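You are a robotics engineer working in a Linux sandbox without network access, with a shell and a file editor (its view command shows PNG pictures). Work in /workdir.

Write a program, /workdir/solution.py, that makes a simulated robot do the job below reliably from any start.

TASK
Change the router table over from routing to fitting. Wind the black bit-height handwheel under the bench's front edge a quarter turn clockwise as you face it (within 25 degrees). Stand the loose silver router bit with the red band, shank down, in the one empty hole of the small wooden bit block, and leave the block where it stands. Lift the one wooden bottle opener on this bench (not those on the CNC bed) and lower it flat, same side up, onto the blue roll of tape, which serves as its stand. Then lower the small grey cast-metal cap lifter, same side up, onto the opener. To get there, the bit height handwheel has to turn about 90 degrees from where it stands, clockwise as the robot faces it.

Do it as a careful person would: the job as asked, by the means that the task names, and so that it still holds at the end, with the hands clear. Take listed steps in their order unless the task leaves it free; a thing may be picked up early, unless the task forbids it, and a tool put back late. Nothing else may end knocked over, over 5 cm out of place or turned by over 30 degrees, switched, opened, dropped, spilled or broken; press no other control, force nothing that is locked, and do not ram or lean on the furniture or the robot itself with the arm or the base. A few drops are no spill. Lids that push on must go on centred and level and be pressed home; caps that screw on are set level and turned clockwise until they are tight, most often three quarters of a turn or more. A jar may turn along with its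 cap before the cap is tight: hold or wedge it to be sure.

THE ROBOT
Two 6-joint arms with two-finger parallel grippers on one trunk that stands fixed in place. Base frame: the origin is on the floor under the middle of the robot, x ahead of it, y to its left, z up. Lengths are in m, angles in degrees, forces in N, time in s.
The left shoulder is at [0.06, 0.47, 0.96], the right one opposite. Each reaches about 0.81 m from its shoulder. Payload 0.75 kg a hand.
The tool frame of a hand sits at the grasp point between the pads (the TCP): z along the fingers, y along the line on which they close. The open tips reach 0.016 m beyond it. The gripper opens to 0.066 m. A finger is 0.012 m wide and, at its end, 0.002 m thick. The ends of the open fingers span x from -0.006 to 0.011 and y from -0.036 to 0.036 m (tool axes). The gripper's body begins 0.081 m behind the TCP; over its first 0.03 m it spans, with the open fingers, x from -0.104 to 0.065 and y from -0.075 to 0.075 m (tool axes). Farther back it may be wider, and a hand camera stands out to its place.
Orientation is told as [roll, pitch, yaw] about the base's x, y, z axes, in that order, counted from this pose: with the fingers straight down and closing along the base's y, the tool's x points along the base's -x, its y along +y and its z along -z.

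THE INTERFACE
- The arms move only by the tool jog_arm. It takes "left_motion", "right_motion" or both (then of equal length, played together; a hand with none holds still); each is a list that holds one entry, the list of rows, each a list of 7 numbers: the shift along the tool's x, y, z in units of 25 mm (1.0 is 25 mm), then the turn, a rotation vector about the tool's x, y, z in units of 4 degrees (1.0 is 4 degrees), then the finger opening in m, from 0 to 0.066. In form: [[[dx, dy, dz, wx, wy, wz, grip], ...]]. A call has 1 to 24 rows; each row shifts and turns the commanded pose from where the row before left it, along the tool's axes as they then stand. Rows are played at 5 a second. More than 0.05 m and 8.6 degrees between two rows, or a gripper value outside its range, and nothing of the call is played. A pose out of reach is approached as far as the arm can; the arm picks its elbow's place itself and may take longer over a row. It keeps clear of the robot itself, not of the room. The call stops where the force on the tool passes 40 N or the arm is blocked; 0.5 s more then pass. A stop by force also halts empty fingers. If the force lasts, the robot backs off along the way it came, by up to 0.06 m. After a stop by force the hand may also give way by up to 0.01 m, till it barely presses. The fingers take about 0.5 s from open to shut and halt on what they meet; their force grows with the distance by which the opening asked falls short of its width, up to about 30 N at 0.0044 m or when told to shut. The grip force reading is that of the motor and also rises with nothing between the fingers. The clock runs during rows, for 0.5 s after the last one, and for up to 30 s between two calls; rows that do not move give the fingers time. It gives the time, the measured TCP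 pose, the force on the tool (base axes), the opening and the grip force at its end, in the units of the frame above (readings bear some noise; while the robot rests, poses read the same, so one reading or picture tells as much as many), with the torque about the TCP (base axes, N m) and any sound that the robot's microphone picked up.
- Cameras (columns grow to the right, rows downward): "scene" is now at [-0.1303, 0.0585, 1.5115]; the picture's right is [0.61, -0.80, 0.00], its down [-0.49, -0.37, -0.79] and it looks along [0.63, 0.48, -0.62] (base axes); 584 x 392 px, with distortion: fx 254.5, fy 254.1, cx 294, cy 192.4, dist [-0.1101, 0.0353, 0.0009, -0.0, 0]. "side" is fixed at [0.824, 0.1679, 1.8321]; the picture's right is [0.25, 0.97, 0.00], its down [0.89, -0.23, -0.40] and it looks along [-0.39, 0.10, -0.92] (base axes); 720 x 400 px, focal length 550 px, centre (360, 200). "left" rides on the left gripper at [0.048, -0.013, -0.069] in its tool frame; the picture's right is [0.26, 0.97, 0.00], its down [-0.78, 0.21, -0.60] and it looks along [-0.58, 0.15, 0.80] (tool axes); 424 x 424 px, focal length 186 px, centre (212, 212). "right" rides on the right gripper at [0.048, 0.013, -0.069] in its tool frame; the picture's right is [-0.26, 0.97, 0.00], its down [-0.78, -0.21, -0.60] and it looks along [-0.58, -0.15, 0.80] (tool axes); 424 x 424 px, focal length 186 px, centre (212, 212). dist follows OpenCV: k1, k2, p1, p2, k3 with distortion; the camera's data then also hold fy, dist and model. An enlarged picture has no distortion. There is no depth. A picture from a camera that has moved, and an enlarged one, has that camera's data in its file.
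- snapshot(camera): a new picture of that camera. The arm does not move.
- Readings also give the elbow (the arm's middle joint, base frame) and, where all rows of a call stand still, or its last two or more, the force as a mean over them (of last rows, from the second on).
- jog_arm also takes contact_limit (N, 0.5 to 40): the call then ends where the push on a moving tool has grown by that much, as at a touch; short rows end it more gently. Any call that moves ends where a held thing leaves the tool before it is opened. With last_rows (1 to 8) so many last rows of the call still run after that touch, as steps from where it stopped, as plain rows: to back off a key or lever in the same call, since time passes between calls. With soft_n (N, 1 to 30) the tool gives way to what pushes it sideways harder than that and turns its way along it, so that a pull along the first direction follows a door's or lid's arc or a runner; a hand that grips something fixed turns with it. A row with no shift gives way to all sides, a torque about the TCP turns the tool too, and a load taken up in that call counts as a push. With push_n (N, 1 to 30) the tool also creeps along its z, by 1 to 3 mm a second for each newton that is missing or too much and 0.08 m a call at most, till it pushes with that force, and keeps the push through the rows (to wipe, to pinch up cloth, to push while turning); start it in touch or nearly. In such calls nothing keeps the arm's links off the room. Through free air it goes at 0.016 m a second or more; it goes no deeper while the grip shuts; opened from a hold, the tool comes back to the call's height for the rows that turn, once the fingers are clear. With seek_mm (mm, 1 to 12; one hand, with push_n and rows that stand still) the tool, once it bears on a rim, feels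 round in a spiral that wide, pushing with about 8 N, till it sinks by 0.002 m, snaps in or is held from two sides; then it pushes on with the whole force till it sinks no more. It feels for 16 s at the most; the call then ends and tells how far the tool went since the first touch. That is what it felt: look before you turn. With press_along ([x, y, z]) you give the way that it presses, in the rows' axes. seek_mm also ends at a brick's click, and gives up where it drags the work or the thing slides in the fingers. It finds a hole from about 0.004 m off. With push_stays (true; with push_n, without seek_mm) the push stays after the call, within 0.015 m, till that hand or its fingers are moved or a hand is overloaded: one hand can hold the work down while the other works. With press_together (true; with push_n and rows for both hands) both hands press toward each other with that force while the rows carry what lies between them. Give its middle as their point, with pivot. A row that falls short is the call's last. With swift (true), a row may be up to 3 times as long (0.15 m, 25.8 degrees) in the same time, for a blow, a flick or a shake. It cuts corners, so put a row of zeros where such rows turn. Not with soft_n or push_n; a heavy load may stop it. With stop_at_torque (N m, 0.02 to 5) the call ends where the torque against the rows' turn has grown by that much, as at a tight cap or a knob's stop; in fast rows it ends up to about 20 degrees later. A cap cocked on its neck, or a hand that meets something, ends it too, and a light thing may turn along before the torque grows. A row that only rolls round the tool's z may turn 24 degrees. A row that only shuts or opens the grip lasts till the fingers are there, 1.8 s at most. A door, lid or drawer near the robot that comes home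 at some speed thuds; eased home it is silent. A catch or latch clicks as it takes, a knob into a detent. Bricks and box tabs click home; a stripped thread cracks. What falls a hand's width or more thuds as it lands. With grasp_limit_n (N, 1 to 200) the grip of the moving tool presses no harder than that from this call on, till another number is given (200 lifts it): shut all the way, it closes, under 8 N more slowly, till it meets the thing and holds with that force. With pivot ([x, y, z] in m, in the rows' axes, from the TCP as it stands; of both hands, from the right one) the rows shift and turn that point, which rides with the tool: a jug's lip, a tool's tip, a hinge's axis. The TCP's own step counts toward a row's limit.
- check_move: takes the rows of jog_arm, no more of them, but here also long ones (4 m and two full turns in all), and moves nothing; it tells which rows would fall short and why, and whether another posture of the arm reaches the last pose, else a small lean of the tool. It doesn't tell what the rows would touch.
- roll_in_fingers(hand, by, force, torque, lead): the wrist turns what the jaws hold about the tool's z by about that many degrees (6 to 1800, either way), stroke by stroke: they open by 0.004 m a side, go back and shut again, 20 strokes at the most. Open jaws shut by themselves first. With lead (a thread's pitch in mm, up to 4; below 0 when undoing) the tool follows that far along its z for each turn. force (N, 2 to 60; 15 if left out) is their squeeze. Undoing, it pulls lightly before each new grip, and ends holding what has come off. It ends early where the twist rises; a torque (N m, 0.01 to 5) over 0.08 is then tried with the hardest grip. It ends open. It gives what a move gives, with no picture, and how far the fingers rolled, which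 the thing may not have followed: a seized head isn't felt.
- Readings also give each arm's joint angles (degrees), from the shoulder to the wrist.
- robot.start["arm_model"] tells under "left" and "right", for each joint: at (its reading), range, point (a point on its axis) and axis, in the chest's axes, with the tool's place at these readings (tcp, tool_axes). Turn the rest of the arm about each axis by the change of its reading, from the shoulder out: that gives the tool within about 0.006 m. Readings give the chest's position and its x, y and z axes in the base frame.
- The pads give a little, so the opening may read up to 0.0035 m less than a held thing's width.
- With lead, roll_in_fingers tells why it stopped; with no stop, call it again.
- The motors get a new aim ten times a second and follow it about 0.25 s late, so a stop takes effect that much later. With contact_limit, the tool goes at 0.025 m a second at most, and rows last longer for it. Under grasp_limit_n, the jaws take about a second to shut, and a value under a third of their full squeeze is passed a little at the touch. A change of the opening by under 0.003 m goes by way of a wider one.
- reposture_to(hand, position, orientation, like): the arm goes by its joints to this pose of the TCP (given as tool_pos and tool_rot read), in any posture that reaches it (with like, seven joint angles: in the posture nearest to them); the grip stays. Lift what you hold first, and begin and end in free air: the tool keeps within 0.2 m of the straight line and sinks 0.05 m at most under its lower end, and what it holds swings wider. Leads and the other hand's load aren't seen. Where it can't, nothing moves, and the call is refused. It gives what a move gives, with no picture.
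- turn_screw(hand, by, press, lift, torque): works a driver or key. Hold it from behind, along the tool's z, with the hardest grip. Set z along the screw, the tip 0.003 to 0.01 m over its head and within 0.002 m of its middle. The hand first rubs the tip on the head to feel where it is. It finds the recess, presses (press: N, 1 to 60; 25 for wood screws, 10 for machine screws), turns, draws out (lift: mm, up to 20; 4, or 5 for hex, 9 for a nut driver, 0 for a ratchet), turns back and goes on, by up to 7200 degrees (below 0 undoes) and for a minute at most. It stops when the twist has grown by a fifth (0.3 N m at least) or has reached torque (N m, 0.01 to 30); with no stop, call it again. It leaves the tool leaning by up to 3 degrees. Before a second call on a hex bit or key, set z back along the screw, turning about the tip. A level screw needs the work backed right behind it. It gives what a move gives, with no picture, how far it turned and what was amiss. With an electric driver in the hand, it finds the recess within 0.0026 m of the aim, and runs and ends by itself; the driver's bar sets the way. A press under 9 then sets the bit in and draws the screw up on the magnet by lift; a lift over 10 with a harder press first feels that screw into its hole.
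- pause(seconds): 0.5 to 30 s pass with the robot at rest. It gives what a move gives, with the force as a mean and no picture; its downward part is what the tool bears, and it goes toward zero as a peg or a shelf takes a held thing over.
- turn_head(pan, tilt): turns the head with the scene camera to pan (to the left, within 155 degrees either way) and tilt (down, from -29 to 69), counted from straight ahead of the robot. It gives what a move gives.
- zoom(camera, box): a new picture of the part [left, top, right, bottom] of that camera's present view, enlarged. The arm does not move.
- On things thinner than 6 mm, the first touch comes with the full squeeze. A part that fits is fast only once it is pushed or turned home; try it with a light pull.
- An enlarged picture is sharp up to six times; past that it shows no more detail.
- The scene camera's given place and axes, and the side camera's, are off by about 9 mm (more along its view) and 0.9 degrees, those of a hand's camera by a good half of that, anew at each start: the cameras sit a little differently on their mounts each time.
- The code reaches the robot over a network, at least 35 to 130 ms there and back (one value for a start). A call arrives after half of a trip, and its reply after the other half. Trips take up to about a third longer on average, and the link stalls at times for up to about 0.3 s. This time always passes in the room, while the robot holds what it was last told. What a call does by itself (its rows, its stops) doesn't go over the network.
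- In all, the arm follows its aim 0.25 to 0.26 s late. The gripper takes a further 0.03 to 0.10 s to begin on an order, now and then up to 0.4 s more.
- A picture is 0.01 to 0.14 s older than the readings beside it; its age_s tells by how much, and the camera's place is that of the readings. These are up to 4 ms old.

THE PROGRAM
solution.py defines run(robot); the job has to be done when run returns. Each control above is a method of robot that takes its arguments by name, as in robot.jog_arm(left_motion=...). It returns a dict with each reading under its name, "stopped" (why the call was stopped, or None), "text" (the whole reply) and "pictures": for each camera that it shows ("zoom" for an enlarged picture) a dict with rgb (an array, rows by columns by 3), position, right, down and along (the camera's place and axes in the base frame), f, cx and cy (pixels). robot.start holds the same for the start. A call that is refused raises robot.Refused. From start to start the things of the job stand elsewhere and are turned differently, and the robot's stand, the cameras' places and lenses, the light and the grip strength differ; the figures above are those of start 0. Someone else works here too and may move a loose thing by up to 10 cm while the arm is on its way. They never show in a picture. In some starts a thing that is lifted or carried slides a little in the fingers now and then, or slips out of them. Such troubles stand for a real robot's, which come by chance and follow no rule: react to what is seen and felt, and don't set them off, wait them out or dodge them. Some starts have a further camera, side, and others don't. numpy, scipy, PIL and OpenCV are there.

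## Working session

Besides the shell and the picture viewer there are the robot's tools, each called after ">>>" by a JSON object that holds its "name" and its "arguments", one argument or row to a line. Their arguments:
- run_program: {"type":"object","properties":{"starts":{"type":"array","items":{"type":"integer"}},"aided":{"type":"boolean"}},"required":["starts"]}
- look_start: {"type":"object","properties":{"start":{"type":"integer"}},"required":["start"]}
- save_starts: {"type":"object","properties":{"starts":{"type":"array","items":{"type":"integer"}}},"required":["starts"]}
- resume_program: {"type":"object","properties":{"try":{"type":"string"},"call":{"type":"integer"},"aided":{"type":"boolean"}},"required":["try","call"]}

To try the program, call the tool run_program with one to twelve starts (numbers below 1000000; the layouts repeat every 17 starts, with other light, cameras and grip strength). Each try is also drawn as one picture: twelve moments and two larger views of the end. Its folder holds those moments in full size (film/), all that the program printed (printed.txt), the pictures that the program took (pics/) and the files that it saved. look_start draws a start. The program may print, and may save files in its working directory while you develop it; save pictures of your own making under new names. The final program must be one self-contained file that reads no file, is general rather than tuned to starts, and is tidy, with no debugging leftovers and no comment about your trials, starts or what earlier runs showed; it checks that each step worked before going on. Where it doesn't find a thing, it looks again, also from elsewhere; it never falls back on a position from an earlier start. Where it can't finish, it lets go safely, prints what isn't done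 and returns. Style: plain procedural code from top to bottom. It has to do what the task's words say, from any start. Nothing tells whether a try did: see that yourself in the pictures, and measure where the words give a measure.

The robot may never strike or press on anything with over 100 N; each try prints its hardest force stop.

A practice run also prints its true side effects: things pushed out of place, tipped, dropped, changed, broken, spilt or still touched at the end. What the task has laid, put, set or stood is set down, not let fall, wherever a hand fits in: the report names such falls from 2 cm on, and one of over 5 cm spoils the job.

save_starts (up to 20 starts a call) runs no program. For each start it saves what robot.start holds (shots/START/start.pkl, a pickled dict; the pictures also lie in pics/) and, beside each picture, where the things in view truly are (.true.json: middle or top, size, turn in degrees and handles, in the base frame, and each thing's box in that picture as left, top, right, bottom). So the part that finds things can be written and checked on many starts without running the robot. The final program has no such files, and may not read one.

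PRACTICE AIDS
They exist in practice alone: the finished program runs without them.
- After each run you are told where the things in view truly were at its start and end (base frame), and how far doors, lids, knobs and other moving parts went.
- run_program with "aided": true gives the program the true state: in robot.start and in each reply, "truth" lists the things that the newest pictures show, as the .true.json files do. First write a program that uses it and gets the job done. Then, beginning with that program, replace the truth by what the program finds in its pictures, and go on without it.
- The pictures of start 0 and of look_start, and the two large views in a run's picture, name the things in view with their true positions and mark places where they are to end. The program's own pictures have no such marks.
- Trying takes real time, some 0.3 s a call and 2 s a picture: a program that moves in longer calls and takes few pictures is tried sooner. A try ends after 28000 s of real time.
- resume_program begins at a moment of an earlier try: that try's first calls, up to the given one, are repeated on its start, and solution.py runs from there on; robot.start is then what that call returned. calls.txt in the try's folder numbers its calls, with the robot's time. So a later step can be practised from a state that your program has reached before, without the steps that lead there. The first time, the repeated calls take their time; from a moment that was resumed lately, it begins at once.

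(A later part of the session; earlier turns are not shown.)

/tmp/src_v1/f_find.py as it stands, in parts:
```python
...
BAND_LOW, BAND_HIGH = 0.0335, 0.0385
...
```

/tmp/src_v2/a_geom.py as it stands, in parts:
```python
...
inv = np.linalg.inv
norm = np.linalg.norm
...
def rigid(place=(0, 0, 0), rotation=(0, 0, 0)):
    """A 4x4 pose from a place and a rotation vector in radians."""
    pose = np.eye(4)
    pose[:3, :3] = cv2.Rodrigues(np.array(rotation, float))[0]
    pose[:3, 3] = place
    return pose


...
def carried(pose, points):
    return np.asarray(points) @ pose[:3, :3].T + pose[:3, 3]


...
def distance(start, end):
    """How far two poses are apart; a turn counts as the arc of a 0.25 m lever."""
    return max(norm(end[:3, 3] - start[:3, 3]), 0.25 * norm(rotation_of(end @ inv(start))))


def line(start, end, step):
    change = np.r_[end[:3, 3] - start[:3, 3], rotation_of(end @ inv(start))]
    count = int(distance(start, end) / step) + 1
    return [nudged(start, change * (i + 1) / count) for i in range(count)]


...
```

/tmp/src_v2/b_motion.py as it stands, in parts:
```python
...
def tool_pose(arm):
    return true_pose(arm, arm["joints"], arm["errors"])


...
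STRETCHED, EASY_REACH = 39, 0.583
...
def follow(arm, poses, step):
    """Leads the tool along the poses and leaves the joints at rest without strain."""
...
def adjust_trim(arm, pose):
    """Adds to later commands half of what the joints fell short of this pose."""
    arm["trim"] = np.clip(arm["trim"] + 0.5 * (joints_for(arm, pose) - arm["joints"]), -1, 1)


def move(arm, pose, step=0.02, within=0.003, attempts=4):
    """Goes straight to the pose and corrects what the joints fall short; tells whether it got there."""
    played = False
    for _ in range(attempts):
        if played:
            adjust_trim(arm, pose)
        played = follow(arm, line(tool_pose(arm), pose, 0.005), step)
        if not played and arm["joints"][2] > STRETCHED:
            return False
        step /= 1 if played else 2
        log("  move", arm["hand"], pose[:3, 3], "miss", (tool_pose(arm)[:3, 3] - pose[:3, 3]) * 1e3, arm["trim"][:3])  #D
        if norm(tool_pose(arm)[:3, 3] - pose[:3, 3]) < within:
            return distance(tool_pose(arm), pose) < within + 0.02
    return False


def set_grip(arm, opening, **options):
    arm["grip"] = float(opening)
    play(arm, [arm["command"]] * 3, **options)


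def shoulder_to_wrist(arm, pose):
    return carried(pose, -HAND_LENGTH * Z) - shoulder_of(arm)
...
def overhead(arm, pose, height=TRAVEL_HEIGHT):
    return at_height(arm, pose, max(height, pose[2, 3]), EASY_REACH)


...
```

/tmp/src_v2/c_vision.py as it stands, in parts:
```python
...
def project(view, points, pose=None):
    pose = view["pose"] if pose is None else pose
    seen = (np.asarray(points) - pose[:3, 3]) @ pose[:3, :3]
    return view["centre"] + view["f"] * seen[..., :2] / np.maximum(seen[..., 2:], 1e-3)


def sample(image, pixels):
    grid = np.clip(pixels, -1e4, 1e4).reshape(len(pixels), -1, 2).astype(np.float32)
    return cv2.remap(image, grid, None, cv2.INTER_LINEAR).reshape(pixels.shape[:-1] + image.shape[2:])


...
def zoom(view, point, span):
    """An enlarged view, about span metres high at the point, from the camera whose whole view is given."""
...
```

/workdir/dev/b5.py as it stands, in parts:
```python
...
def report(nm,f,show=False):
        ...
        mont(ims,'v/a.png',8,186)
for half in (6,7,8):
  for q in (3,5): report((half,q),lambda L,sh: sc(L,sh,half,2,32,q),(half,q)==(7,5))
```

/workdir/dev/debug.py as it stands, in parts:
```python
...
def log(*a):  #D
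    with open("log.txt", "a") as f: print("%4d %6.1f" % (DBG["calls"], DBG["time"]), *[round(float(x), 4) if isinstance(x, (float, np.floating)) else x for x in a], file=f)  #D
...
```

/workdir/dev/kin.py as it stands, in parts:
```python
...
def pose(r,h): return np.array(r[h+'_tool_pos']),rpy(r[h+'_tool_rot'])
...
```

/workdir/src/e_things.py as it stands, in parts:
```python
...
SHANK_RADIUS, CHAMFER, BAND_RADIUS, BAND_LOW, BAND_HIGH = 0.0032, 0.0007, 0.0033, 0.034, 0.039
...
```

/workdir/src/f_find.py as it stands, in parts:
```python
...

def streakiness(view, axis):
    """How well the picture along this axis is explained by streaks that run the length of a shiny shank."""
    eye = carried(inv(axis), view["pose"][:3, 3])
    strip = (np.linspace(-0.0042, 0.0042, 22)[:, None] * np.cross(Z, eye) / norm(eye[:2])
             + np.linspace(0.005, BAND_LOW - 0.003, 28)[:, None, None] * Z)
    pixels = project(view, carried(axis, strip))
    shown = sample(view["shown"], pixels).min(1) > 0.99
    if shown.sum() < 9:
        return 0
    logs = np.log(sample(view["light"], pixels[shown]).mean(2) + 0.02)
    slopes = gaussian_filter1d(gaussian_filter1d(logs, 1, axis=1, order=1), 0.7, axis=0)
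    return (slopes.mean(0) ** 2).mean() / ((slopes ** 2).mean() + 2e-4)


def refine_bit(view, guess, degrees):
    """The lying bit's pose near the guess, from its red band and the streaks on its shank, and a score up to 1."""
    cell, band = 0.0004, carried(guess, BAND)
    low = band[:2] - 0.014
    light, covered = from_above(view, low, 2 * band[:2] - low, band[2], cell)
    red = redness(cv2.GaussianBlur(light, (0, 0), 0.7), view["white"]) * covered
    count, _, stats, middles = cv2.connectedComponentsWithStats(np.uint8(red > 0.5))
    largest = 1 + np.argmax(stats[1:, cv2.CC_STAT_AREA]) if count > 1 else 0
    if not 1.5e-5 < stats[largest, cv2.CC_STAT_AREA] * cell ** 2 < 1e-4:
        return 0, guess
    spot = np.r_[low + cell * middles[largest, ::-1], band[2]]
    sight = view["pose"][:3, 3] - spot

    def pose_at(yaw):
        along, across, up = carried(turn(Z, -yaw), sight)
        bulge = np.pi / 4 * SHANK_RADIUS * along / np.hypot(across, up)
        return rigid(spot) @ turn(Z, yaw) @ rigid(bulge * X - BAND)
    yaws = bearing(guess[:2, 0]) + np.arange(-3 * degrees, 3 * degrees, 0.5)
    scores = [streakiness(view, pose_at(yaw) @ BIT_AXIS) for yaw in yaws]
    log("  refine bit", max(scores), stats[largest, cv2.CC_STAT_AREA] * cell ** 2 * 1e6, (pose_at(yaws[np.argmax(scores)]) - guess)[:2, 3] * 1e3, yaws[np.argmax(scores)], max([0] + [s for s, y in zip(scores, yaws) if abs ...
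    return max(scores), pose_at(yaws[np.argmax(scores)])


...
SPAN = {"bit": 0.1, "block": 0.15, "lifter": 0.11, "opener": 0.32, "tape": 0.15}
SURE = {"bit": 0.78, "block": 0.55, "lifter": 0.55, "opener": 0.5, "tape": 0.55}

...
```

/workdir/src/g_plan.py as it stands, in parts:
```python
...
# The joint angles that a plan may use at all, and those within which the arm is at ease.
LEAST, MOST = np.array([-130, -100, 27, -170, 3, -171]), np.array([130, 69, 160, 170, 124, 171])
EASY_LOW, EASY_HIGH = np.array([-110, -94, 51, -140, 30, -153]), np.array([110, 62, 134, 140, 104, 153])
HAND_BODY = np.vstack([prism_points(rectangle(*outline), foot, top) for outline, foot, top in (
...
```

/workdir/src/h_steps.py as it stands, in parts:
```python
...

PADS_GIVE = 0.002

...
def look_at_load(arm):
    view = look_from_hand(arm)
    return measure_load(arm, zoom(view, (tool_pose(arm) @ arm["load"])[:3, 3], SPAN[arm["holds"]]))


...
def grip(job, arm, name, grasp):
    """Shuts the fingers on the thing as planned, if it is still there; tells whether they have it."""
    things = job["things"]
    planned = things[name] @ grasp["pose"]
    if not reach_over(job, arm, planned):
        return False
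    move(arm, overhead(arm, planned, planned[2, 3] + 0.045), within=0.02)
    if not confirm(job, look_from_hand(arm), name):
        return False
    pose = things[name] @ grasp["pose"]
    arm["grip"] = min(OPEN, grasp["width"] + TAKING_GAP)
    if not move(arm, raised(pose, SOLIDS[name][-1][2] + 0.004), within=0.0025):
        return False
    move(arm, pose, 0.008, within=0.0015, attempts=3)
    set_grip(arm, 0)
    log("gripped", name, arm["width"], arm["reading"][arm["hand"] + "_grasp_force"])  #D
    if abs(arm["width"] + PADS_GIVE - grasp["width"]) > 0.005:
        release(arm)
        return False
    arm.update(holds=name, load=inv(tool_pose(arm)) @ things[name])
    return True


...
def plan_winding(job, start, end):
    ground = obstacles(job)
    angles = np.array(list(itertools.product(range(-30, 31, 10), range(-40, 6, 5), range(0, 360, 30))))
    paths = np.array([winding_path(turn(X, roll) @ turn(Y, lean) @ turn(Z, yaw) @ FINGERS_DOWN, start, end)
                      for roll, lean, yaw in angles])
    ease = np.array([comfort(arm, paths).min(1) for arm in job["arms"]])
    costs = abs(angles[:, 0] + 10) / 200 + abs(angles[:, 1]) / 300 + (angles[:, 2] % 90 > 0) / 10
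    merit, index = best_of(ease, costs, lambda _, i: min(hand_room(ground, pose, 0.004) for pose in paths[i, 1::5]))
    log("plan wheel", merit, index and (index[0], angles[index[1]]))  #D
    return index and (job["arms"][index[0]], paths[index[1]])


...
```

View /workdir/v/a.png

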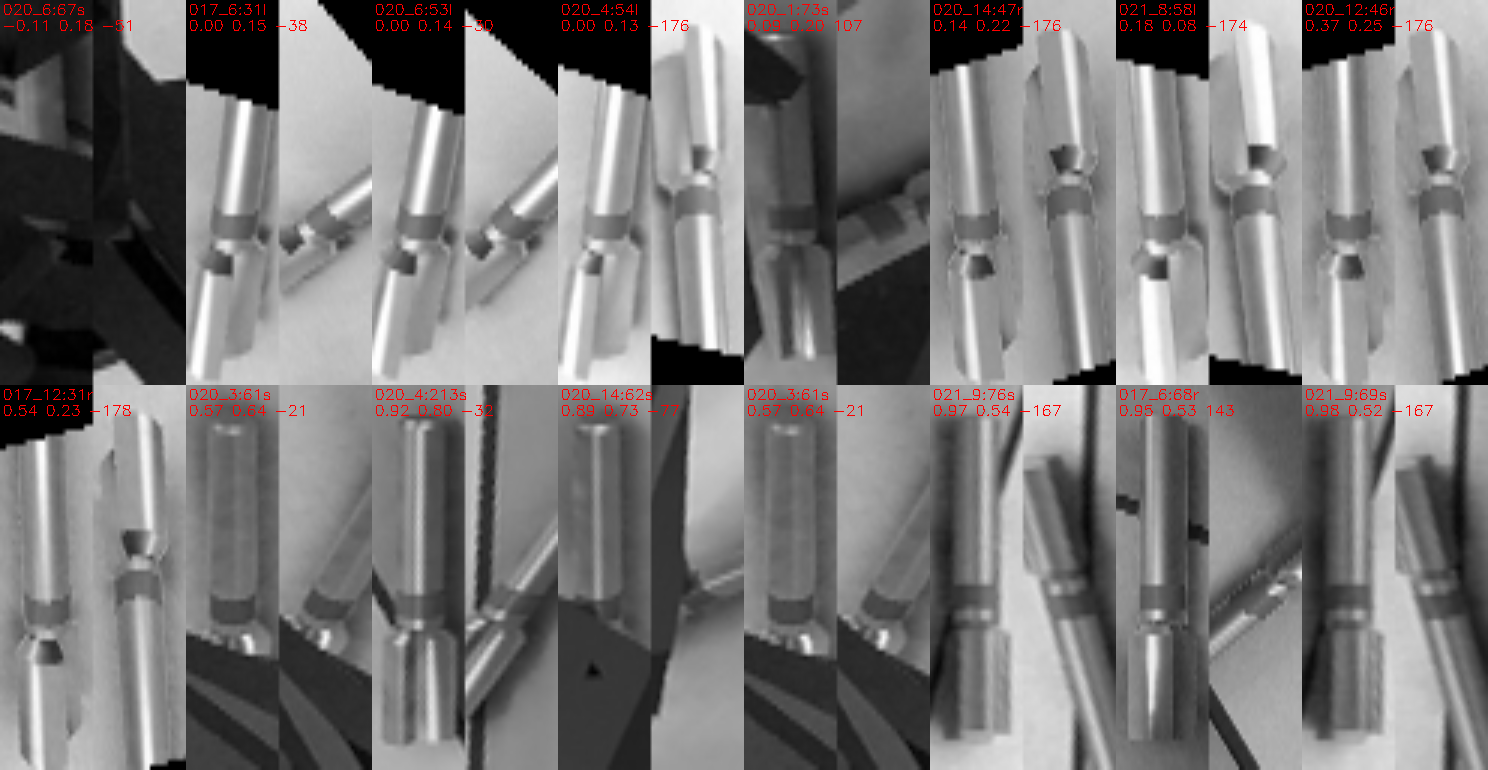

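```bash
cd /workdir && python3 - <<'E'
s=open('dev/b5.py').read()
s=s[:s.index('for half in')]+'''
def sc2(L,sh,half,q,w,eps=2e-4):
    out=[]; z=np.arange(-6,71)
    for l,h in zip(L,sh):
        s=gaussian_filter1d(gaussian_filter1d(np.log(l[:,15-half:16+half].astype(np.float32)+0.02),1,axis=1,order=1),0.7,axis=0)
        h=maximum_filter1d(~h,5)==0
        on,off=h&(z>=2)&(z<=32),h&(z<=-2)
        if on.sum()<10: out.append(0); continue
        m=s[on].mean(0); a=2*(s*m).mean(1)/((s**2).mean(1)+(m**2).mean()+2*eps)
        out.append(np.sort(a[on])[:on.sum()//q].mean()-w*max(0,a[off].min() if off.any() else 0))
    return np.array(out)
for half in (7,8):
  for q,w in ((2,0.5),(3,0.5),(3,0)): report((half,q,w),lambda L,sh: sc2(L,sh,half,q,w))
'''
open('dev/b5.py','w').write(s)
E
python3 dev/b5.py
```

```text
(7, 2, 0.5) true [0.07 0.32 0.61 0.7  0.73 0.74 0.76 0.82 0.82 0.83 0.84 0.84] wrong [0.57 0.57 0.58 0.61 0.64 0.68] flips 2
(7, 3, 0.5) true [-0.04  0.21  0.55  0.67  0.7   0.71  0.71  0.76  0.77  0.78  0.81  0.82] wrong [0.47 0.49 0.5  0.54 0.59 0.59] flips 2
(7, 3, 0) true [-0.03  0.21  0.66  0.67  0.7   0.71  0.77  0.78  0.79  0.81  0.82  0.82] wrong [0.56 0.59 0.59 0.68 0.79 0.83] flips 3
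(8, 2, 0.5) true [0.06 0.36 0.65 0.76 0.76 0.78 0.78 0.79 0.82 0.82 0.84 0.85] wrong [0.61 0.61 0.62 0.62 0.63 0.67] flips 1
(8, 3, 0.5) true [-0.02  0.23  0.6   0.73  0.73  0.74  0.74  0.74  0.79  0.79  0.8   0.81] wrong [0.54 0.55 0.56 0.57 0.58 0.58] flips 1
(8, 3, 0) true [-0.02  0.23  0.6   0.73  0.73  0.74  0.79  0.79  0.8   0.81  0.82  0.82] wrong [0.58 0.58 0.61 0.64 0.78 0.94] flips 3
```

```bash
cd /workdir && grep -h "gripped \(lifter\|opener\)" runs/02[01]*/log.txt | awk '{print $4,$5,$6}' | sort | tr '\n' ';'; echo; grep -h "lifted \(lifter\|opener\)" runs/021*/log.txt | awk '{print $4,$5,$6}' | sort | tr '\n' ';'; echo; for s in 0 8 11 12; do grep -c TIP runs/021_start$s/log.txt; done | tr '\n' ' '; python3 - <<'E'
p='/workdir/src/f_find.py'; s=open(p).read()
a=s.index('def streakiness'); b=s.index('def refine_bit')
s=s[:a]+'''def streakiness(view, axis):
    """How well the picture along this axis shows streaks that run the length of a shiny shank and end at its tip."""
    eye, along = carried(inv(axis), view["pose"][:3, 3]), np.arange(-0.006, BAND_LOW - 0.0015, 0.001)
    strip = np.linspace(-1, 1, 17)[:, None] * SHANK_RADIUS * np.cross(Z, eye) / norm(eye[:2]) + along[:, None, None] * Z
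    pixels = project(view, carried(axis, strip))
    shown = maximum_filter1d(1 - sample(view["shown"], pixels).min(1), 5) < 0.01
    shank, beyond = shown & (along > 0.0015), shown & (along < -0.0015)
    if shank.sum() < 10:
        return 0
    logs = np.log(sample(view["light"], pixels).mean(2) + 0.02)
    slopes = gaussian_filter1d(gaussian_filter1d(logs, 1, axis=1, order=1), 0.7, axis=0)
    usual = slopes[shank].mean(0)
    alike = 2 * (slopes * usual).mean(1) / ((slopes ** 2 + usual ** 2).mean(1) + 4e-4)
    return np.sort(alike[shank])[:shank.sum() // 3].mean() - 0.5 * max(0, min(alike[beyond], default=0))


'''+s[b:]
s=s.replace('SURE = {"bit": 0.78, "block": 0.55, "lifter": 0.55, "opener": 0.5,','SURE = {"bit": 0.7, "block": 0.55, "lifter": 0.55, "opener": 0.55,')
open(p,'w').write(s)
p='/workdir/src/g_plan.py'; s=open(p).read()
s=s.replace('[130, 69, 160, 170, 124, 171]','[130, 69, 170, 170, 124, 171]').replace('[110, 62, 134, 140, 104, 153]','[110, 62, 140, 140, 104, 153]')
open(p,'w').write(s)
p='/workdir/src/h_steps.py'; s=open(p).read()
s=s.replace('itertools.product(range(-30, 31, 10), range(-40, 6, 5), range(0, 360, 30))','itertools.product(range(-30, 1, 10), range(-40, 6, 5), range(0, 360, 15))')
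s=s.replace('move(arm, overhead(arm, planned, planned[2, 3] + 0.045), within=0.02)','move(arm, overhead(arm, planned @ rigid(-0.025 * Z), planned[2, 3] + 0.045), within=0.02)')
s=s.replace('PADS_GIVE = 0.002','PADS_GIVE = 0.001').replace('- grasp["width"]) > 0.005:','- grasp["width"]) > 0.001 + 0.09 * grasp["width"]:')
s=s.replace('''zoom(view, (tool_pose(arm) @ arm["load"])[:3, 3], SPAN[arm["holds"]]))''','''zoom(view, (tool_pose(arm) @ arm["load"])[:3, 3], 1.3 * SPAN[arm["holds"]]))''')
open(p,'w').write(s)
p='/workdir/src/b_motion.py'; s=open(p).read()
a=s.index('def move(arm'); b=s.index('def set_grip')
s=s[:a]+'''def move(arm, pose, step=0.02, within=0.003, attempts=4):
    """Goes straight to the pose and corrects what the joints fall short, unless held up; tells whether it got there."""
    trim, miss = arm["trim"], np.inf
    for _ in range(attempts):
        if miss < np.inf:
            adjust_trim(arm, pose)
        if not follow(arm, line(tool_pose(arm), pose, 0.005), step):
            if arm["joints"][2] > STRETCHED:
                break
            step, miss = step / 2, np.inf
            continue
        before, miss = miss, norm(tool_pose(arm)[:3, 3] - pose[:3, 3])
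        log("  move", arm["hand"], pose[:3, 3], "miss", (tool_pose(arm)[:3, 3] - pose[:3, 3]) * 1e3, arm["trim"][:3])  #D
        if miss < within:
            return distance(tool_pose(arm), pose) < within + 0.02
        if miss > max(0.004, 0.8 * before):
            break
    arm["trim"] = trim
    return False


'''+s[b:]
open(p,'w').write(s)
E
./build.sh
```

```text
lifter 0.0192 29.0;lifter 0.0192 30.9;lifter 0.0194 32.7;lifter 0.0198 27.6;opener 0.0497 32.8;opener 0.0499 33.0;opener 0.05 27.8;opener 0.05 27.9;opener 0.05 28.6;opener 0.05 28.6;opener 0.05 29.7;
lifter 0.0192 0.9275;lifter 0.0192 1.9179;lifter 0.0194 1.3779;lifter 0.0196 0.5861;opener 0.0 0.4451;opener 0.0498 0.9777;opener 0.0499 0.9539;opener 0.05 0.4716;opener 0.05 3.1016;
5 9 4 5 1594 solution.py
```

>>> {"name": "run_program", "arguments": {
  "starts": [13,9,1,2,3,4,5,6,7,10],
  "aided": true
}}

```text
start 13: the program ran to its end; ended at 350 s after 245 calls; force stops 0; side effects: none; picture: runs/022_start13/film.png
truly, at the start (base frame, m): bit height handwheel middle [0.325, -0.51, 0.749], turned to -0.0 degrees (shut 0.0, open 360.0); straight bit middle [0.422, -0.207, 0.834], turned 90.0 degrees; fourth bit hole top [0.47, -0.326, 0.838], turned 0.0 degrees; rounded bottle opener middle [0.425, 0.187, 0.839], turned 179.0 degrees; masking tape middle [0.541, -0.005, 0.842], turned -90.0 degrees; cast cap lifter middle [0.516, -0.146, 0.841], turned -171.0 degrees; v-groove bit middle [0.47, -0.278, 0.869], turned 0.0 degrees; ball-nose bit middle [0.47, -0.302, 0.871], turned 0.0 degrees; end mill middle [0.47, -0.254, 0.871], turned 0.0 degrees; bit block middle [0.47, -0.29, 0.845], turned -90.0 degrees
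truly, at the end (base frame, m): bit height handwheel middle [0.325, -0.514, 0.745], turned to 90.5 degrees (shut 0.0, open 360.0); straight bit middle [0.47, -0.326, 0.87], turned 72.0 degrees; fourth bit hole top [0.47, -0.326, 0.838], turned 0.0 degrees; rounded bottle opener middle [0.519, -0.005, 0.864], turned 7.0 degrees; masking tape middle [0.541, -0.005, 0.842], turned -90.0 degrees; cast cap lifter middle [0.528, 0.0, 0.885], turned -131.0 degrees
truly, parts that move: bit height handwheel turns from 0 (shut) to 360 (open) degrees: -0 at the start, -0 to 90.5 on the way, 90.5 at the end; infeed featherboard knob turns from 0 (shut) to 180 (open) degrees: 0 at the start, 0 to 0 on the way, 0 at the end; guide bearing turns from 0 (shut) to 360 (open) degrees: 0 at the start, 0 to 0 on the way, 0 at the end; round-over bit turns from 0 (shut) to 360 (open) degrees: 0 at the start, 0 to 0 on the way, 0 at the end; infeed featherboard slides from 0 (shut) to 22 (open) mm: 0 at the start, 0 to 0 on the way, 0 at the end; router switch turns from 0 (shut) to 30 (open) degrees: -0 at the start, -0 to -0 on the way, -0 at the end; router fence slides from 0 (shut) to 113 (open) mm: 0 at the start, 0 to 0 on the way, 0 at the end; outfeed featherboard knob turns from 0 (shut) to 180 (open) degrees: 0 at the start, 0 to 0 on the way, 0 at the end
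The job is done.

start 9: the program ran to its end; ended at 257 s after 191 calls; force stops 0; side effects: none; picture: runs/022_start9/film.png
truly, at the start (base frame, m): bit height handwheel middle [0.525, -0.81, 0.749], turned to -0.0 degrees (shut 0.0, open 360.0); straight bit middle [0.622, -0.508, 0.834], turned 90.0 degrees; fourth bit hole top [0.67, -0.626, 0.838], turned 0.0 degrees; rounded bottle opener middle [0.671, -0.15, 0.839], turned 2.0 degrees; masking tape middle [0.62, -0.303, 0.842], turned 6.0 degrees; cast cap lifter middle [0.734, -0.433, 0.841], turned 103.0 degrees; end mill middle [0.67, -0.554, 0.871], turned 0.0 degrees; v-groove bit middle [0.67, -0.578, 0.869], turned 0.0 degrees
truly, at the end (base frame, m): bit height handwheel middle [0.525, -0.814, 0.745], turned to 86.6 degrees (shut 0.0, open 360.0); straight bit middle [0.67, -0.625, 0.87], turned 73.0 degrees; fourth bit hole top [0.669, -0.626, 0.838], turned 0.0 degrees; rounded bottle opener middle [0.599, -0.304, 0.864], turned 12.0 degrees; masking tape middle [0.62, -0.303, 0.842], turned 6.0 degrees; cast cap lifter middle [0.61, -0.299, 0.885], turned 102.0 degrees
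truly, parts that move: bit height handwheel turns from 0 (shut) to 360 (open) degrees: -0 at the start, -0 to 86.6 on the way, 86.6 at the end; round-over bit turns from 0 (shut) to 360 (open) degrees: 0 at the start, 0 to 0 on the way, 0 at the end; outfeed featherboard knob turns from 0 (shut) to 180 (open) degrees: 0 at the start, 0 to 0 on the way, 0 at the end; outfeed featherboard slides from 0 (shut) to 22 (open) mm: 0 at the start, 0 to 0 on the way, 0 at the end; router fence slides from 0 (shut) to 113 (open) mm: 0 at the start, 0 to 0 on the way, 0 at the end; infeed featherboard knob turns from 0 (shut) to 180 (open) degrees: 0 at the start, 0 to 0 on the way, 0 at the end; infeed featherboard slides from 0 (shut) to 22 (open) mm: 0 at the start, 0 to 0 on the way, 0 at the end; guide bearing turns from 0 (shut) to 360 (open) degrees: 0 at the start, 0 to 0 on the way, 0 at the end
The job is done.

start 1: the program ran to its end; ended at 285 s after 199 calls; force stops 0; side effects: none; picture: runs/022_start1/film.png
truly, at the start (base frame, m): bit height handwheel middle [0.475, -0.16, 0.749], turned to -0.0 degrees (shut 0.0, open 360.0); straight bit middle [0.572, 0.143, 0.834], turned 90.0 degrees; fourth bit hole top [0.62, 0.024, 0.838], turned 0.0 degrees; rounded bottle opener middle [0.55, 0.41, 0.839], turned -90.0 degrees; masking tape middle [0.691, 0.345, 0.842], turned -90.0 degrees; cast cap lifter middle [0.669, 0.175, 0.841], turned -30.0 degrees; ball-nose bit middle [0.62, 0.048, 0.871], turned 0.0 degrees; v-groove bit middle [0.62, 0.072, 0.869], turned 0.0 degrees; bit block middle [0.62, 0.06, 0.845], turned -90.0 degrees; end mill middle [0.62, 0.096, 0.871], turned 0.0 degrees
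truly, at the end (base frame, m): bit height handwheel middle [0.475, -0.164, 0.745], turned to 87.4 degrees (shut 0.0, open 360.0); straight bit middle [0.619, 0.022, 0.87], turned 83.0 degrees; fourth bit hole top [0.62, 0.023, 0.838], turned 0.0 degrees; rounded bottle opener middle [0.674, 0.356, 0.864], turned -30.0 degrees; masking tape middle [0.691, 0.345, 0.842], turned -90.0 degrees; cast cap lifter middle [0.686, 0.352, 0.885], turned -31.0 degrees
truly, parts that move: bit height handwheel turns from 0 (shut) to 360 (open) degrees: -0 at the start, -0 to 87.4 on the way, 87.4 at the end; router switch turns from 0 (shut) to 30 (open) degrees: -0 at the start, -0 to -0 on the way, -0 at the end; sander pad turns from 0 (shut) to 360 (open) degrees: -0 at the start, -0 to -0 on the way, -0 at the end; infeed featherboard knob turns from 0 (shut) to 180 (open) degrees: 0 at the start, 0 to 0 on the way, 0 at the end; infeed featherboard slides from 0 (shut) to 22 (open) mm: 0 at the start, 0 to 0 on the way, 0 at the end; round-over bit turns from 0 (shut) to 360 (open) degrees: 0 at the start, 0 to 0 on the way, 0 at the end; guide bearing turns from 0 (shut) to 360 (open) degrees: 0 at the start, 0 to 0 on the way, 0 at the end; outfeed featherboard knob turns from 0 (shut) to 180 (open) degrees: 0 at the start, 0 to 0 on the way, 0 at the end
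The job is done.

start 2: the program ran to its end; ended at 267 s after 190 calls; force stops 0; side effects: none; picture: runs/022_start2/film.png
truly, at the start (base frame, m): bit height handwheel middle [0.425, -0.31, 0.749], turned to -0.0 degrees (shut 0.0, open 360.0); straight bit middle [0.522, -0.008, 0.834], turned 90.0 degrees; fourth bit hole top [0.57, -0.126, 0.838], turned 0.0 degrees; rounded bottle opener middle [0.486, 0.281, 0.839], turned 85.0 degrees; masking tape middle [0.641, 0.19, 0.842], turned 3.0 degrees; cast cap lifter middle [0.517, 0.082, 0.841], turned 169.0 degrees; ball-nose bit middle [0.57, -0.102, 0.871], turned 0.0 degrees; v-groove bit middle [0.57, -0.078, 0.869], turned 0.0 degrees; end mill middle [0.57, -0.054, 0.871], turned 0.0 degrees; bit block middle [0.57, -0.09, 0.845], turned -90.0 degrees
truly, at the end (base frame, m): bit height handwheel middle [0.425, -0.314, 0.745], turned to 86.7 degrees (shut 0.0, open 360.0); straight bit middle [0.569, -0.127, 0.87], turned 117.0 degrees; fourth bit hole top [0.57, -0.127, 0.838], turned 0.0 degrees; rounded bottle opener middle [0.619, 0.192, 0.864], turned -5.0 degrees; masking tape middle [0.641, 0.19, 0.842], turned 3.0 degrees; cast cap lifter middle [0.63, 0.191, 0.885], turned 171.0 degrees
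truly, parts that move: bit height handwheel turns from 0 (shut) to 360 (open) degrees: -0 at the start, -0 to 86.7 on the way, 86.7 at the end; infeed featherboard knob turns from 0 (shut) to 180 (open) degrees: 0 at the start, 0 to 0 on the way, 0 at the end; router switch turns from 0 (shut) to 30 (open) degrees: -0 at the start, -0 to -0 on the way, -0 at the end; round-over bit turns from 0 (shut) to 360 (open) degrees: 0 at the start, 0 to 0 on the way, 0 at the end; infeed featherboard slides from 0 (shut) to 22 (open) mm: 0 at the start, 0 to 0 on the way, 0 at the end; router fence slides from 0 (shut) to 113 (open) mm: 0 at the start, 0 to 0 on the way, 0 at the end; outfeed featherboard knob turns from 0 (shut) to 180 (open) degrees: 0 at the start, 0 to 0 on the way, 0 at the end; outfeed featherboard slides from 0 (shut) to 22 (open) mm: 0 at the start, 0 to 0 on the way, 0 at the end
The job is done.

start 3: the program ran to its end; ended at 252 s after 180 calls; force stops 1, the hardest at 40 N; side effects: none; picture: runs/022_start3/film.png
truly, at the start (base frame, m): bit height handwheel middle [0.325, -0.31, 0.749], turned to -0.0 degrees (shut 0.0, open 360.0); straight bit middle [0.422, -0.007, 0.834], turned 90.0 degrees; fourth bit hole top [0.47, -0.126, 0.838], turned 0.0 degrees; rounded bottle opener middle [0.4, 0.26, 0.839], turned -90.0 degrees; masking tape middle [0.56, 0.295, 0.842], turned 101.0 degrees; cast cap lifter middle [0.472, 0.062, 0.841], turned -110.0 degrees; v-groove bit middle [0.47, -0.078, 0.869], turned 0.0 degrees; ball-nose bit middle [0.47, -0.102, 0.871], turned 0.0 degrees; end mill middle [0.47, -0.054, 0.871], turned 0.0 degrees; bit block middle [0.47, -0.09, 0.845], turned -90.0 degrees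; round-over bit middle [0.725, -0.07, 0.826], turned to 0.0 degrees (shut 0.0, open 360.0)
truly, at the end (base frame, m): bit height handwheel middle [0.325, -0.314, 0.745], turned to 90.6 degrees (shut 0.0, open 360.0); straight bit middle [0.469, -0.126, 0.87], turned 98.0 degrees; fourth bit hole top [0.469, -0.126, 0.838], turned 0.0 degrees; rounded bottle opener middle [0.56, 0.316, 0.864], turned -90.0 degrees; masking tape middle [0.56, 0.295, 0.842], turned 101.0 degrees; cast cap lifter middle [0.561, 0.305, 0.885], turned -100.0 degrees
truly, parts that move: bit height handwheel turns from 0 (shut) to 360 (open) degrees: -0 at the start, -0 to 90.6 on the way, 90.6 at the end; round-over bit turns from 0 (shut) to 360 (open) degrees: 0 at the start, 0 to 0 on the way, 0 at the end; infeed featherboard knob turns from 0 (shut) to 180 (open) degrees: 0 at the start, 0 to 0 on the way, 0 at the end; infeed featherboard slides from 0 (shut) to 22 (open) mm: 0 at the start, 0 to 0 on the way, 0 at the end; router switch turns from 0 (shut) to 30 (open) degrees: -0 at the start, -0 to -0 on the way, -0 at the end; sander switch slides from 0 (shut) to 14 (open) mm: 0 at the start, 0 to 0 on the way, 0 at the end; router fence slides from 0 (shut) to 113 (open) mm: 0 at the start, 0 to 0 on the way, 0 at the end; outfeed featherboard knob turns from 0 (shut) to 180 (open) degrees: 0 at the start, 0 to 0 on the way, 0 at the end
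The job is done.

start 4: the program ran to its end; ended at 299 s after 200 calls; force stops 0; side effects: none; picture: runs/022_start4/film.png
truly, at the start (base frame, m): bit height handwheel middle [0.425, -0.21, 0.749], turned to -0.0 degrees (shut 0.0, open 360.0); straight bit middle [0.522, 0.093, 0.834], turned 90.0 degrees; fourth bit hole top [0.57, -0.026, 0.838], turned 0.0 degrees; rounded bottle opener middle [0.5, 0.36, 0.839], turned -90.0 degrees; masking tape middle [0.661, 0.271, 0.842], turned -92.0 degrees; cast cap lifter middle [0.628, 0.157, 0.841], turned 175.0 degrees; ball-nose bit middle [0.57, -0.002, 0.871], turned 0.0 degrees; v-groove bit middle [0.57, 0.022, 0.869], turned 0.0 degrees; end mill middle [0.57, 0.046, 0.871], turned 0.0 degrees; bit block middle [0.57, 0.01, 0.845], turned -90.0 degrees
truly, at the end (base frame, m): bit height handwheel middle [0.425, -0.214, 0.745], turned to 88.8 degrees (shut 0.0, open 360.0); straight bit middle [0.571, -0.025, 0.87], turned 102.0 degrees; fourth bit hole top [0.571, -0.024, 0.838], turned 1.0 degrees; rounded bottle opener middle [0.638, 0.27, 0.864], turned -1.0 degrees; masking tape middle [0.661, 0.271, 0.842], turned -92.0 degrees; cast cap lifter middle [0.648, 0.271, 0.885], turned 176.0 degrees
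truly, parts that move: bit height handwheel turns from 0 (shut) to 360 (open) degrees: -0 at the start, -0 to 88.8 on the way, 88.8 at the end; router switch turns from 0 (shut) to 30 (open) degrees: -0 at the start, -0 to -0 on the way, -0 at the end; infeed featherboard knob turns from 0 (shut) to 180 (open) degrees: 0 at the start, 0 to 0 on the way, 0 at the end; sander switch slides from 0 (shut) to 14 (open) mm: 0 at the start, 0 to 0 on the way, 0 at the end; infeed featherboard slides from 0 (shut) to 22 (open) mm: 0 at the start, 0 to 0 on the way, 0 at the end; round-over bit turns from 0 (shut) to 360 (open) degrees: 0 at the start, 0 to 0 on the way, 0 at the end; sander pad turns from 0 (shut) to 360 (open) degrees: -0 at the start, -0 to -0 on the way, -0 at the end; guide bearing turns from 0 (shut) to 360 (open) degrees: 0 at the start, 0 to 0 on the way, 0 at the end
The job is done.

start 5: the program ran to its end; ended at 263 s after 192 calls; force stops 0; side effects: none; picture: runs/022_start5/film.png
truly, at the start (base frame, m): bit height handwheel middle [0.325, -0.31, 0.749], turned to -0.0 degrees (shut 0.0, open 360.0); straight bit middle [0.422, -0.007, 0.834], turned 90.0 degrees; fourth bit hole top [0.47, -0.126, 0.838], turned 0.0 degrees; rounded bottle opener middle [0.381, 0.306, 0.839], turned -90.0 degrees; masking tape middle [0.558, 0.22, 0.842], turned 171.0 degrees; cast cap lifter middle [0.376, 0.059, 0.841], turned 176.0 degrees; end mill middle [0.47, -0.054, 0.871], turned 0.0 degrees; v-groove bit middle [0.47, -0.078, 0.869], turned 0.0 degrees; ball-nose bit middle [0.47, -0.102, 0.871], turned 0.0 degrees; bit block middle [0.47, -0.09, 0.845], turned -90.0 degrees
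truly, at the end (base frame, m): bit height handwheel middle [0.325, -0.314, 0.745], turned to 90.8 degrees (shut 0.0, open 360.0); straight bit middle [0.47, -0.127, 0.87], turned 89.0 degrees; fourth bit hole top [0.47, -0.126, 0.838], turned 0.0 degrees; rounded bottle opener middle [0.559, 0.243, 0.864], turned -90.0 degrees; masking tape middle [0.558, 0.22, 0.842], turned 171.0 degrees; cast cap lifter middle [0.56, 0.231, 0.885], turned 177.0 degrees
truly, parts that move: bit height handwheel turns from 0 (shut) to 360 (open) degrees: -0 at the start, -0 to 90.8 on the way, 90.8 at the end; infeed featherboard knob turns from 0 (shut) to 180 (open) degrees: 0 at the start, 0 to 0 on the way, 0 at the end; round-over bit turns from 0 (shut) to 360 (open) degrees: 0 at the start, 0 to 0 on the way, 0 at the end; infeed featherboard slides from 0 (shut) to 22 (open) mm: 0 at the start, 0 to 0 on the way, 0 at the end; router switch turns from 0 (shut) to 30 (open) degrees: -0 at the start, -0 to -0 on the way, -0 at the end; sander switch slides from 0 (shut) to 14 (open) mm: 0 at the start, 0 to 0 on the way, 0 at the end; router fence slides from 0 (shut) to 113 (open) mm: 0 at the start, 0 to 0 on the way, 0 at the end; outfeed featherboard knob turns from 0 (shut) to 180 (open) degrees: 0 at the start, 0 to 0 on the way, 0 at the end
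The job is done.

start 6: the program ran to its end; ended at 354 s after 243 calls; force stops 0; side effects: none; picture: runs/022_start6/film.png
truly, at the start (base frame, m): bit height handwheel middle [0.325, -0.21, 0.749], turned to -0.0 degrees (shut 0.0, open 360.0); straight bit middle [0.422, 0.093, 0.834], turned 90.0 degrees; fourth bit hole top [0.47, -0.026, 0.838], turned 0.0 degrees; rounded bottle opener middle [0.4, 0.36, 0.839], turned -90.0 degrees; masking tape middle [0.541, 0.295, 0.842], turned -90.0 degrees; cast cap lifter middle [0.541, 0.154, 0.841], turned 29.0 degrees; v-groove bit middle [0.47, 0.022, 0.869], turned 0.0 degrees; ball-nose bit middle [0.47, -0.002, 0.871], turned 0.0 degrees; end mill middle [0.47, 0.046, 0.871], turned 0.0 degrees; bit block middle [0.47, 0.01, 0.845], turned -90.0 degrees
truly, at the end (base frame, m): bit height handwheel middle [0.325, -0.214, 0.745], turned to 90.8 degrees (shut 0.0, open 360.0); straight bit middle [0.471, -0.024, 0.87], turned 107.0 degrees; fourth bit hole top [0.471, -0.025, 0.838], turned 0.0 degrees; rounded bottle opener middle [0.518, 0.291, 0.864], turned 10.0 degrees; masking tape middle [0.541, 0.295, 0.842], turned -90.0 degrees; cast cap lifter middle [0.53, 0.291, 0.885], turned 29.0 degrees
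truly, parts that move: bit height handwheel turns from 0 (shut) to 360 (open) degrees: -0 at the start, -0 to 90.8 on the way, 90.8 at the end; infeed featherboard knob turns from 0 (shut) to 180 (open) degrees: 0 at the start, 0 to 0 on the way, 0 at the end; router switch turns from 0 (shut) to 30 (open) degrees: -0 at the start, -0 to -0 on the way, -0 at the end; infeed featherboard slides from 0 (shut) to 22 (open) mm: 0 at the start, 0 to 0 on the way, 0 at the end; round-over bit turns from 0 (shut) to 360 (open) degrees: 0 at the start, 0 to 0 on the way, 0 at the end; sander switch slides from 0 (shut) to 14 (open) mm: 0 at the start, 0 to 0 on the way, 0 at the end; infeed fence knob turns from 0 (shut) to 180 (open) degrees: 0 at the start, 0 to 0 on the way, 0 at the end; guide bearing turns from 0 (shut) to 360 (open) degrees: 0 at the start, 0 to 0 on the way, 0 at the end
The job is done.

start 7: the program ran to its end; ended at 266 s after 183 calls; force stops 0; side effects: none; picture: runs/022_start7/film.png
truly, at the start (base frame, m): bit height handwheel middle [0.325, -0.21, 0.749], turned to -0.0 degrees (shut 0.0, open 360.0); straight bit middle [0.422, 0.093, 0.834], turned 90.0 degrees; fourth bit hole top [0.47, -0.026, 0.838], turned 0.0 degrees; rounded bottle opener middle [0.4, 0.36, 0.839], turned -90.0 degrees; masking tape middle [0.559, 0.342, 0.842], turned 9.0 degrees; cast cap lifter middle [0.54, 0.173, 0.841], turned -57.0 degrees; v-groove bit middle [0.47, 0.022, 0.869], turned 0.0 degrees; ball-nose bit middle [0.47, -0.002, 0.871], turned 0.0 degrees; bit block middle [0.47, 0.01, 0.845], turned -90.0 degrees; round-over bit middle [0.725, 0.03, 0.826], turned to 0.0 degrees (shut 0.0, open 360.0)
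truly, at the end (base frame, m): bit height handwheel middle [0.325, -0.214, 0.745], turned to 88.9 degrees (shut 0.0, open 360.0); straight bit middle [0.469, -0.027, 0.87], turned 107.0 degrees; fourth bit hole top [0.469, -0.027, 0.838], turned 0.0 degrees; rounded bottle opener middle [0.541, 0.351, 0.864], turned -31.0 degrees; masking tape middle [0.559, 0.342, 0.842], turned 9.0 degrees; cast cap lifter middle [0.552, 0.345, 0.885], turned -58.0 degrees
truly, parts that move: bit height handwheel turns from 0 (shut) to 360 (open) degrees: -0 at the start, -0 to 88.9 on the way, 88.9 at the end; round-over bit turns from 0 (shut) to 360 (open) degrees: 0 at the start, 0 to 0 on the way, 0 at the end; sander switch slides from 0 (shut) to 14 (open) mm: 0 at the start, 0 to 0 on the way, 0 at the end; infeed featherboard knob turns from 0 (shut) to 180 (open) degrees: 0 at the start, 0 to 0 on the way, 0 at the end; infeed featherboard slides from 0 (shut) to 22 (open) mm: 0 at the start, 0 to 0 on the way, 0 at the end; router switch turns from 0 (shut) to 30 (open) degrees: -0 at the start, -0 to -0 on the way, -0 at the end; router fence slides from 0 (shut) to 113 (open) mm: 0 at the start, 0 to 0 on the way, 0 at the end; outfeed featherboard knob turns from 0 (shut) to 180 (open) degrees: 0 at the start, 0 to 0 on the way, 0 at the end
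The job is done.

start 10: the program ran to its end; ended at 290 s after 192 calls; force stops 0; side effects: none; picture: runs/022_start10/film.png
truly, at the start (base frame, m): bit height handwheel middle [0.425, -0.31, 0.749], turned to -0.0 degrees (shut 0.0, open 360.0); straight bit middle [0.522, -0.007, 0.834], turned 90.0 degrees; fourth bit hole top [0.57, -0.126, 0.838], turned 0.0 degrees; rounded bottle opener middle [0.47, 0.268, 0.839], turned 93.0 degrees; masking tape middle [0.649, 0.288, 0.842], turned 53.0 degrees; cast cap lifter middle [0.614, 0.09, 0.841], turned -174.0 degrees; v-groove bit middle [0.57, -0.078, 0.869], turned 0.0 degrees; ball-nose bit middle [0.57, -0.102, 0.871], turned 0.0 degrees; end mill middle [0.57, -0.054, 0.871], turned 0.0 degrees; bit block middle [0.57, -0.09, 0.845], turned -90.0 degrees
truly, at the end (base frame, m): bit height handwheel middle [0.425, -0.314, 0.745], turned to 87.8 degrees (shut 0.0, open 360.0); straight bit middle [0.572, -0.125, 0.87], turned 88.0 degrees; fourth bit hole top [0.572, -0.125, 0.838], turned 1.0 degrees; rounded bottle opener middle [0.633, 0.27, 0.864], turned 42.0 degrees; masking tape middle [0.649, 0.288, 0.842], turned 53.0 degrees; cast cap lifter middle [0.642, 0.275, 0.885], turned -173.0 degrees
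truly, parts that move: bit height handwheel turns from 0 (shut) to 360 (open) degrees: -0 at the start, -0 to 87.8 on the way, 87.8 at the end; infeed featherboard knob turns from 0 (shut) to 180 (open) degrees: 0 at the start, 0 to 0 on the way, 0 at the end; round-over bit turns from 0 (shut) to 360 (open) degrees: 0 at the start, 0 to 0 on the way, 0 at the end; infeed featherboard slides from 0 (shut) to 22 (open) mm: 0 at the start, 0 to 0 on the way, 0 at the end; router switch turns from 0 (shut) to 30 (open) degrees: -0 at the start, -0 to -0 on the way, -0 at the end; sander switch slides from 0 (shut) to 14 (open) mm: 0 at the start, 0 to 0 on the way, 0 at the end; infeed fence knob turns from 0 (shut) to 180 (open) degrees: 0 at the start, 0 to 0 on the way, 0 at the end; router fence slides from 0 (shut) to 113 (open) mm: 0 at the start, 0 to 0 on the way, 0 at the end
The job is done.
```

```bash
cd /workdir && rm -rf /tmp/src_v3 && cp -r src /tmp/src_v3 && cat > dev/dig.py <<'E'
import sys,glob,re,numpy as np
for f in sorted(glob.glob(f'/workdir/runs/{sys.argv[1]}/log.txt'),key=lambda f:(f[14:17],int(f.split('start')[1].split('/')[0]))):
    L=[l.split() for l in open(f)]; L=[l for l in L if len(l)>2]; o=[]; tips=0
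    for l in L:
        k=l[2]
        if k=='PLAN': o.append(l[3][:2]+('!' if l[4]=='True' else '~'))
        if k=='plan': o.append('W')
        if k=='gripped': o.append('g')
        if k=='lifted' and (float(l[5])>2.5 or float(l[4])<0.003): o.append('tilt%.0f/w%.0f'%(float(l[5]),1e3*float(l[4])))
        if k=='TIP': tips+=1
        if k=='STOP': t=' '.join(l); o.append('[%s@%s]'%('LOST' if 'left the tool' in t else 'FORCE' if 'force' in t else 'short' if 'short' in t else 'STOP',l[0]))
        if k=='support':
            v=np.array(re.findall(r'-?\d+\.?\d*',' '.join(l[4:])),float)
            if np.linalg.norm(v)>3: o.append('supp%.0f'%np.linalg.norm(v))
        if k=='SOUND' or k=='TEXT' and 'stopped' not in l[4]: o.append('{%s@%s}'%(' '.join(l[4:])[:40],l[0]))
    lk=[float(l[5]) for l in L if l[2]=='look']
    print(f.split('/')[-2],' '.join(o),'| tips',tips,'head %.2f'%min(float(l[3]) for l in L if l[2]=='head'),'mount %.2f'%min([float(l[4]) for l in L if l[2]=='mount']+[9]),'wheel %.2f'%min([float(l[4]) for l in L if l[2]=='wheel']+[9]),'badlooks %d/%d'%(sum(q<=0.45 for q in lk),len(lk)))
E
python3 dev/dig.py '02[12]*'; grep -B4 -A3 STOP runs/022_start3/log.txt | cut -c1-200
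```

```text
021_start0 W bi~ g bi! g tilt3/w8 op! g tilt3/w50 li! g | tips 5 head 0.94 mount 0.85 wheel 1.00 badlooks 1/19
021_start8 W bi~ g bi! g op~ g op! g li! g | tips 9 head 0.95 mount 0.81 wheel 1.00 badlooks 1/25
021_start9 W bi~ g bi! g bi! bi! bi! bi! bi! bi! bi! bi! | tips 60 head 0.93 mount 0.67 wheel 1.00 badlooks 1/75
021_start11 [FORCE@3] W bi~ g tilt4/w8 bi! g op! g [LOST@146] tilt0/w0 op! op! op! g li! g | tips 4 head 0.90 mount 0.81 wheel 0.94 badlooks 1/19
021_start12 W bi~ g bi! g tilt3/w8 op! g li! g | tips 5 head 0.95 mount 0.74 wheel 0.81 badlooks 1/21
021_start13 W [FORCE@39] W W W | tips 0 head 0.95 mount 0.86 wheel 0.91 badlooks 0/5
022_start1 W bi~ g bi! g op! g li! g | tips 7 head 0.93 mount 0.69 wheel 1.00 badlooks 1/22
022_start2 W bi~ g bi! g op! g li! g | tips 6 head 0.96 mount 0.79 wheel 0.98 badlooks 1/21
022_start3 W bi~ g bi! g op! [FORCE@112] g li! g tilt4/w19 | tips 3 head 0.95 mount 0.85 wheel 0.95 badlooks 0/19
022_start4 W bi~ g bi! g op! g li! g | tips 6 head 0.94 mount 0.75 wheel 1.00 badlooks 0/20
022_start5 W bi~ g bi! g op! g li! g | tips 7 head 0.95 mount 0.85 wheel 0.94 badlooks 2/22
022_start6 W bi~ g bi! g tilt3/w8 bi! g op! g li! g | tips 9 head 0.94 mount 0.86 wheel 0.99 badlooks 1/28
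022_start7 W bi~ g bi! g op! g tilt3/w50 li! g tilt3/w20 | tips 4 head 0.94 mount 0.82 wheel 0.99 badlooks 1/18
022_start9 W bi~ g bi! g op! g li! g | tips 6 head 0.92 mount 0.67 wheel 1.00 badlooks 2/18
022_start10 W bi~ g bi! g op! op! g li! g | tips 3 head 0.95 mount 0.78 wheel 0.90 badlooks 2/19
022_start13 W bi~ g bi! g op~ g op! g [LOST@165] tilt1/w0 op! g li! g | tips 12 head 0.95 mount 0.79 wheel 0.95 badlooks 0/29
 108  161.5 mount left 0.8505 [-0.003   0.0034  0.0048 -0.0084  0.0067 -0.005 ]
 109  161.5   look left 120 0.6983 [-2.9325  2.289   0.7664] [-1.0422 -0.9082 -1.4196]
 111  165.7   look left 206 0.934 [ 0.1497  0.9712 -0.3849] [-0.3545 -0.2768 -0.1199]
 112  166.9 TEXT jog_arm ['stopped in row 3 (left hand): the force on the tool passed its limit at 40 N (the readings are from after the stop); the commanded pose is now the measured one']
 112  166.9 STOP [ 46.9766  45.8196  37.7513  -0.2088  96.6458 -43.7472] 0.295 stopped in row 3 (left hand): the force on the tool passed its limit at 40 N (the readings are from after the stop); the 
 116  176.7   move left [-0.3252  0.44    0.0644] miss [ 0.2065 -1.4286  1.2866] [0. 0. 0.]
 117  176.7   look left 518 0.8074 [ 0.0937  1.3362 -0.7251] [ 0.4952  0.0781 -0.0971]
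 118  176.7   match opener 0.75 1.0 [ 0.6278 -0.1568  0.    ] [0.     0.     0.3369]
```

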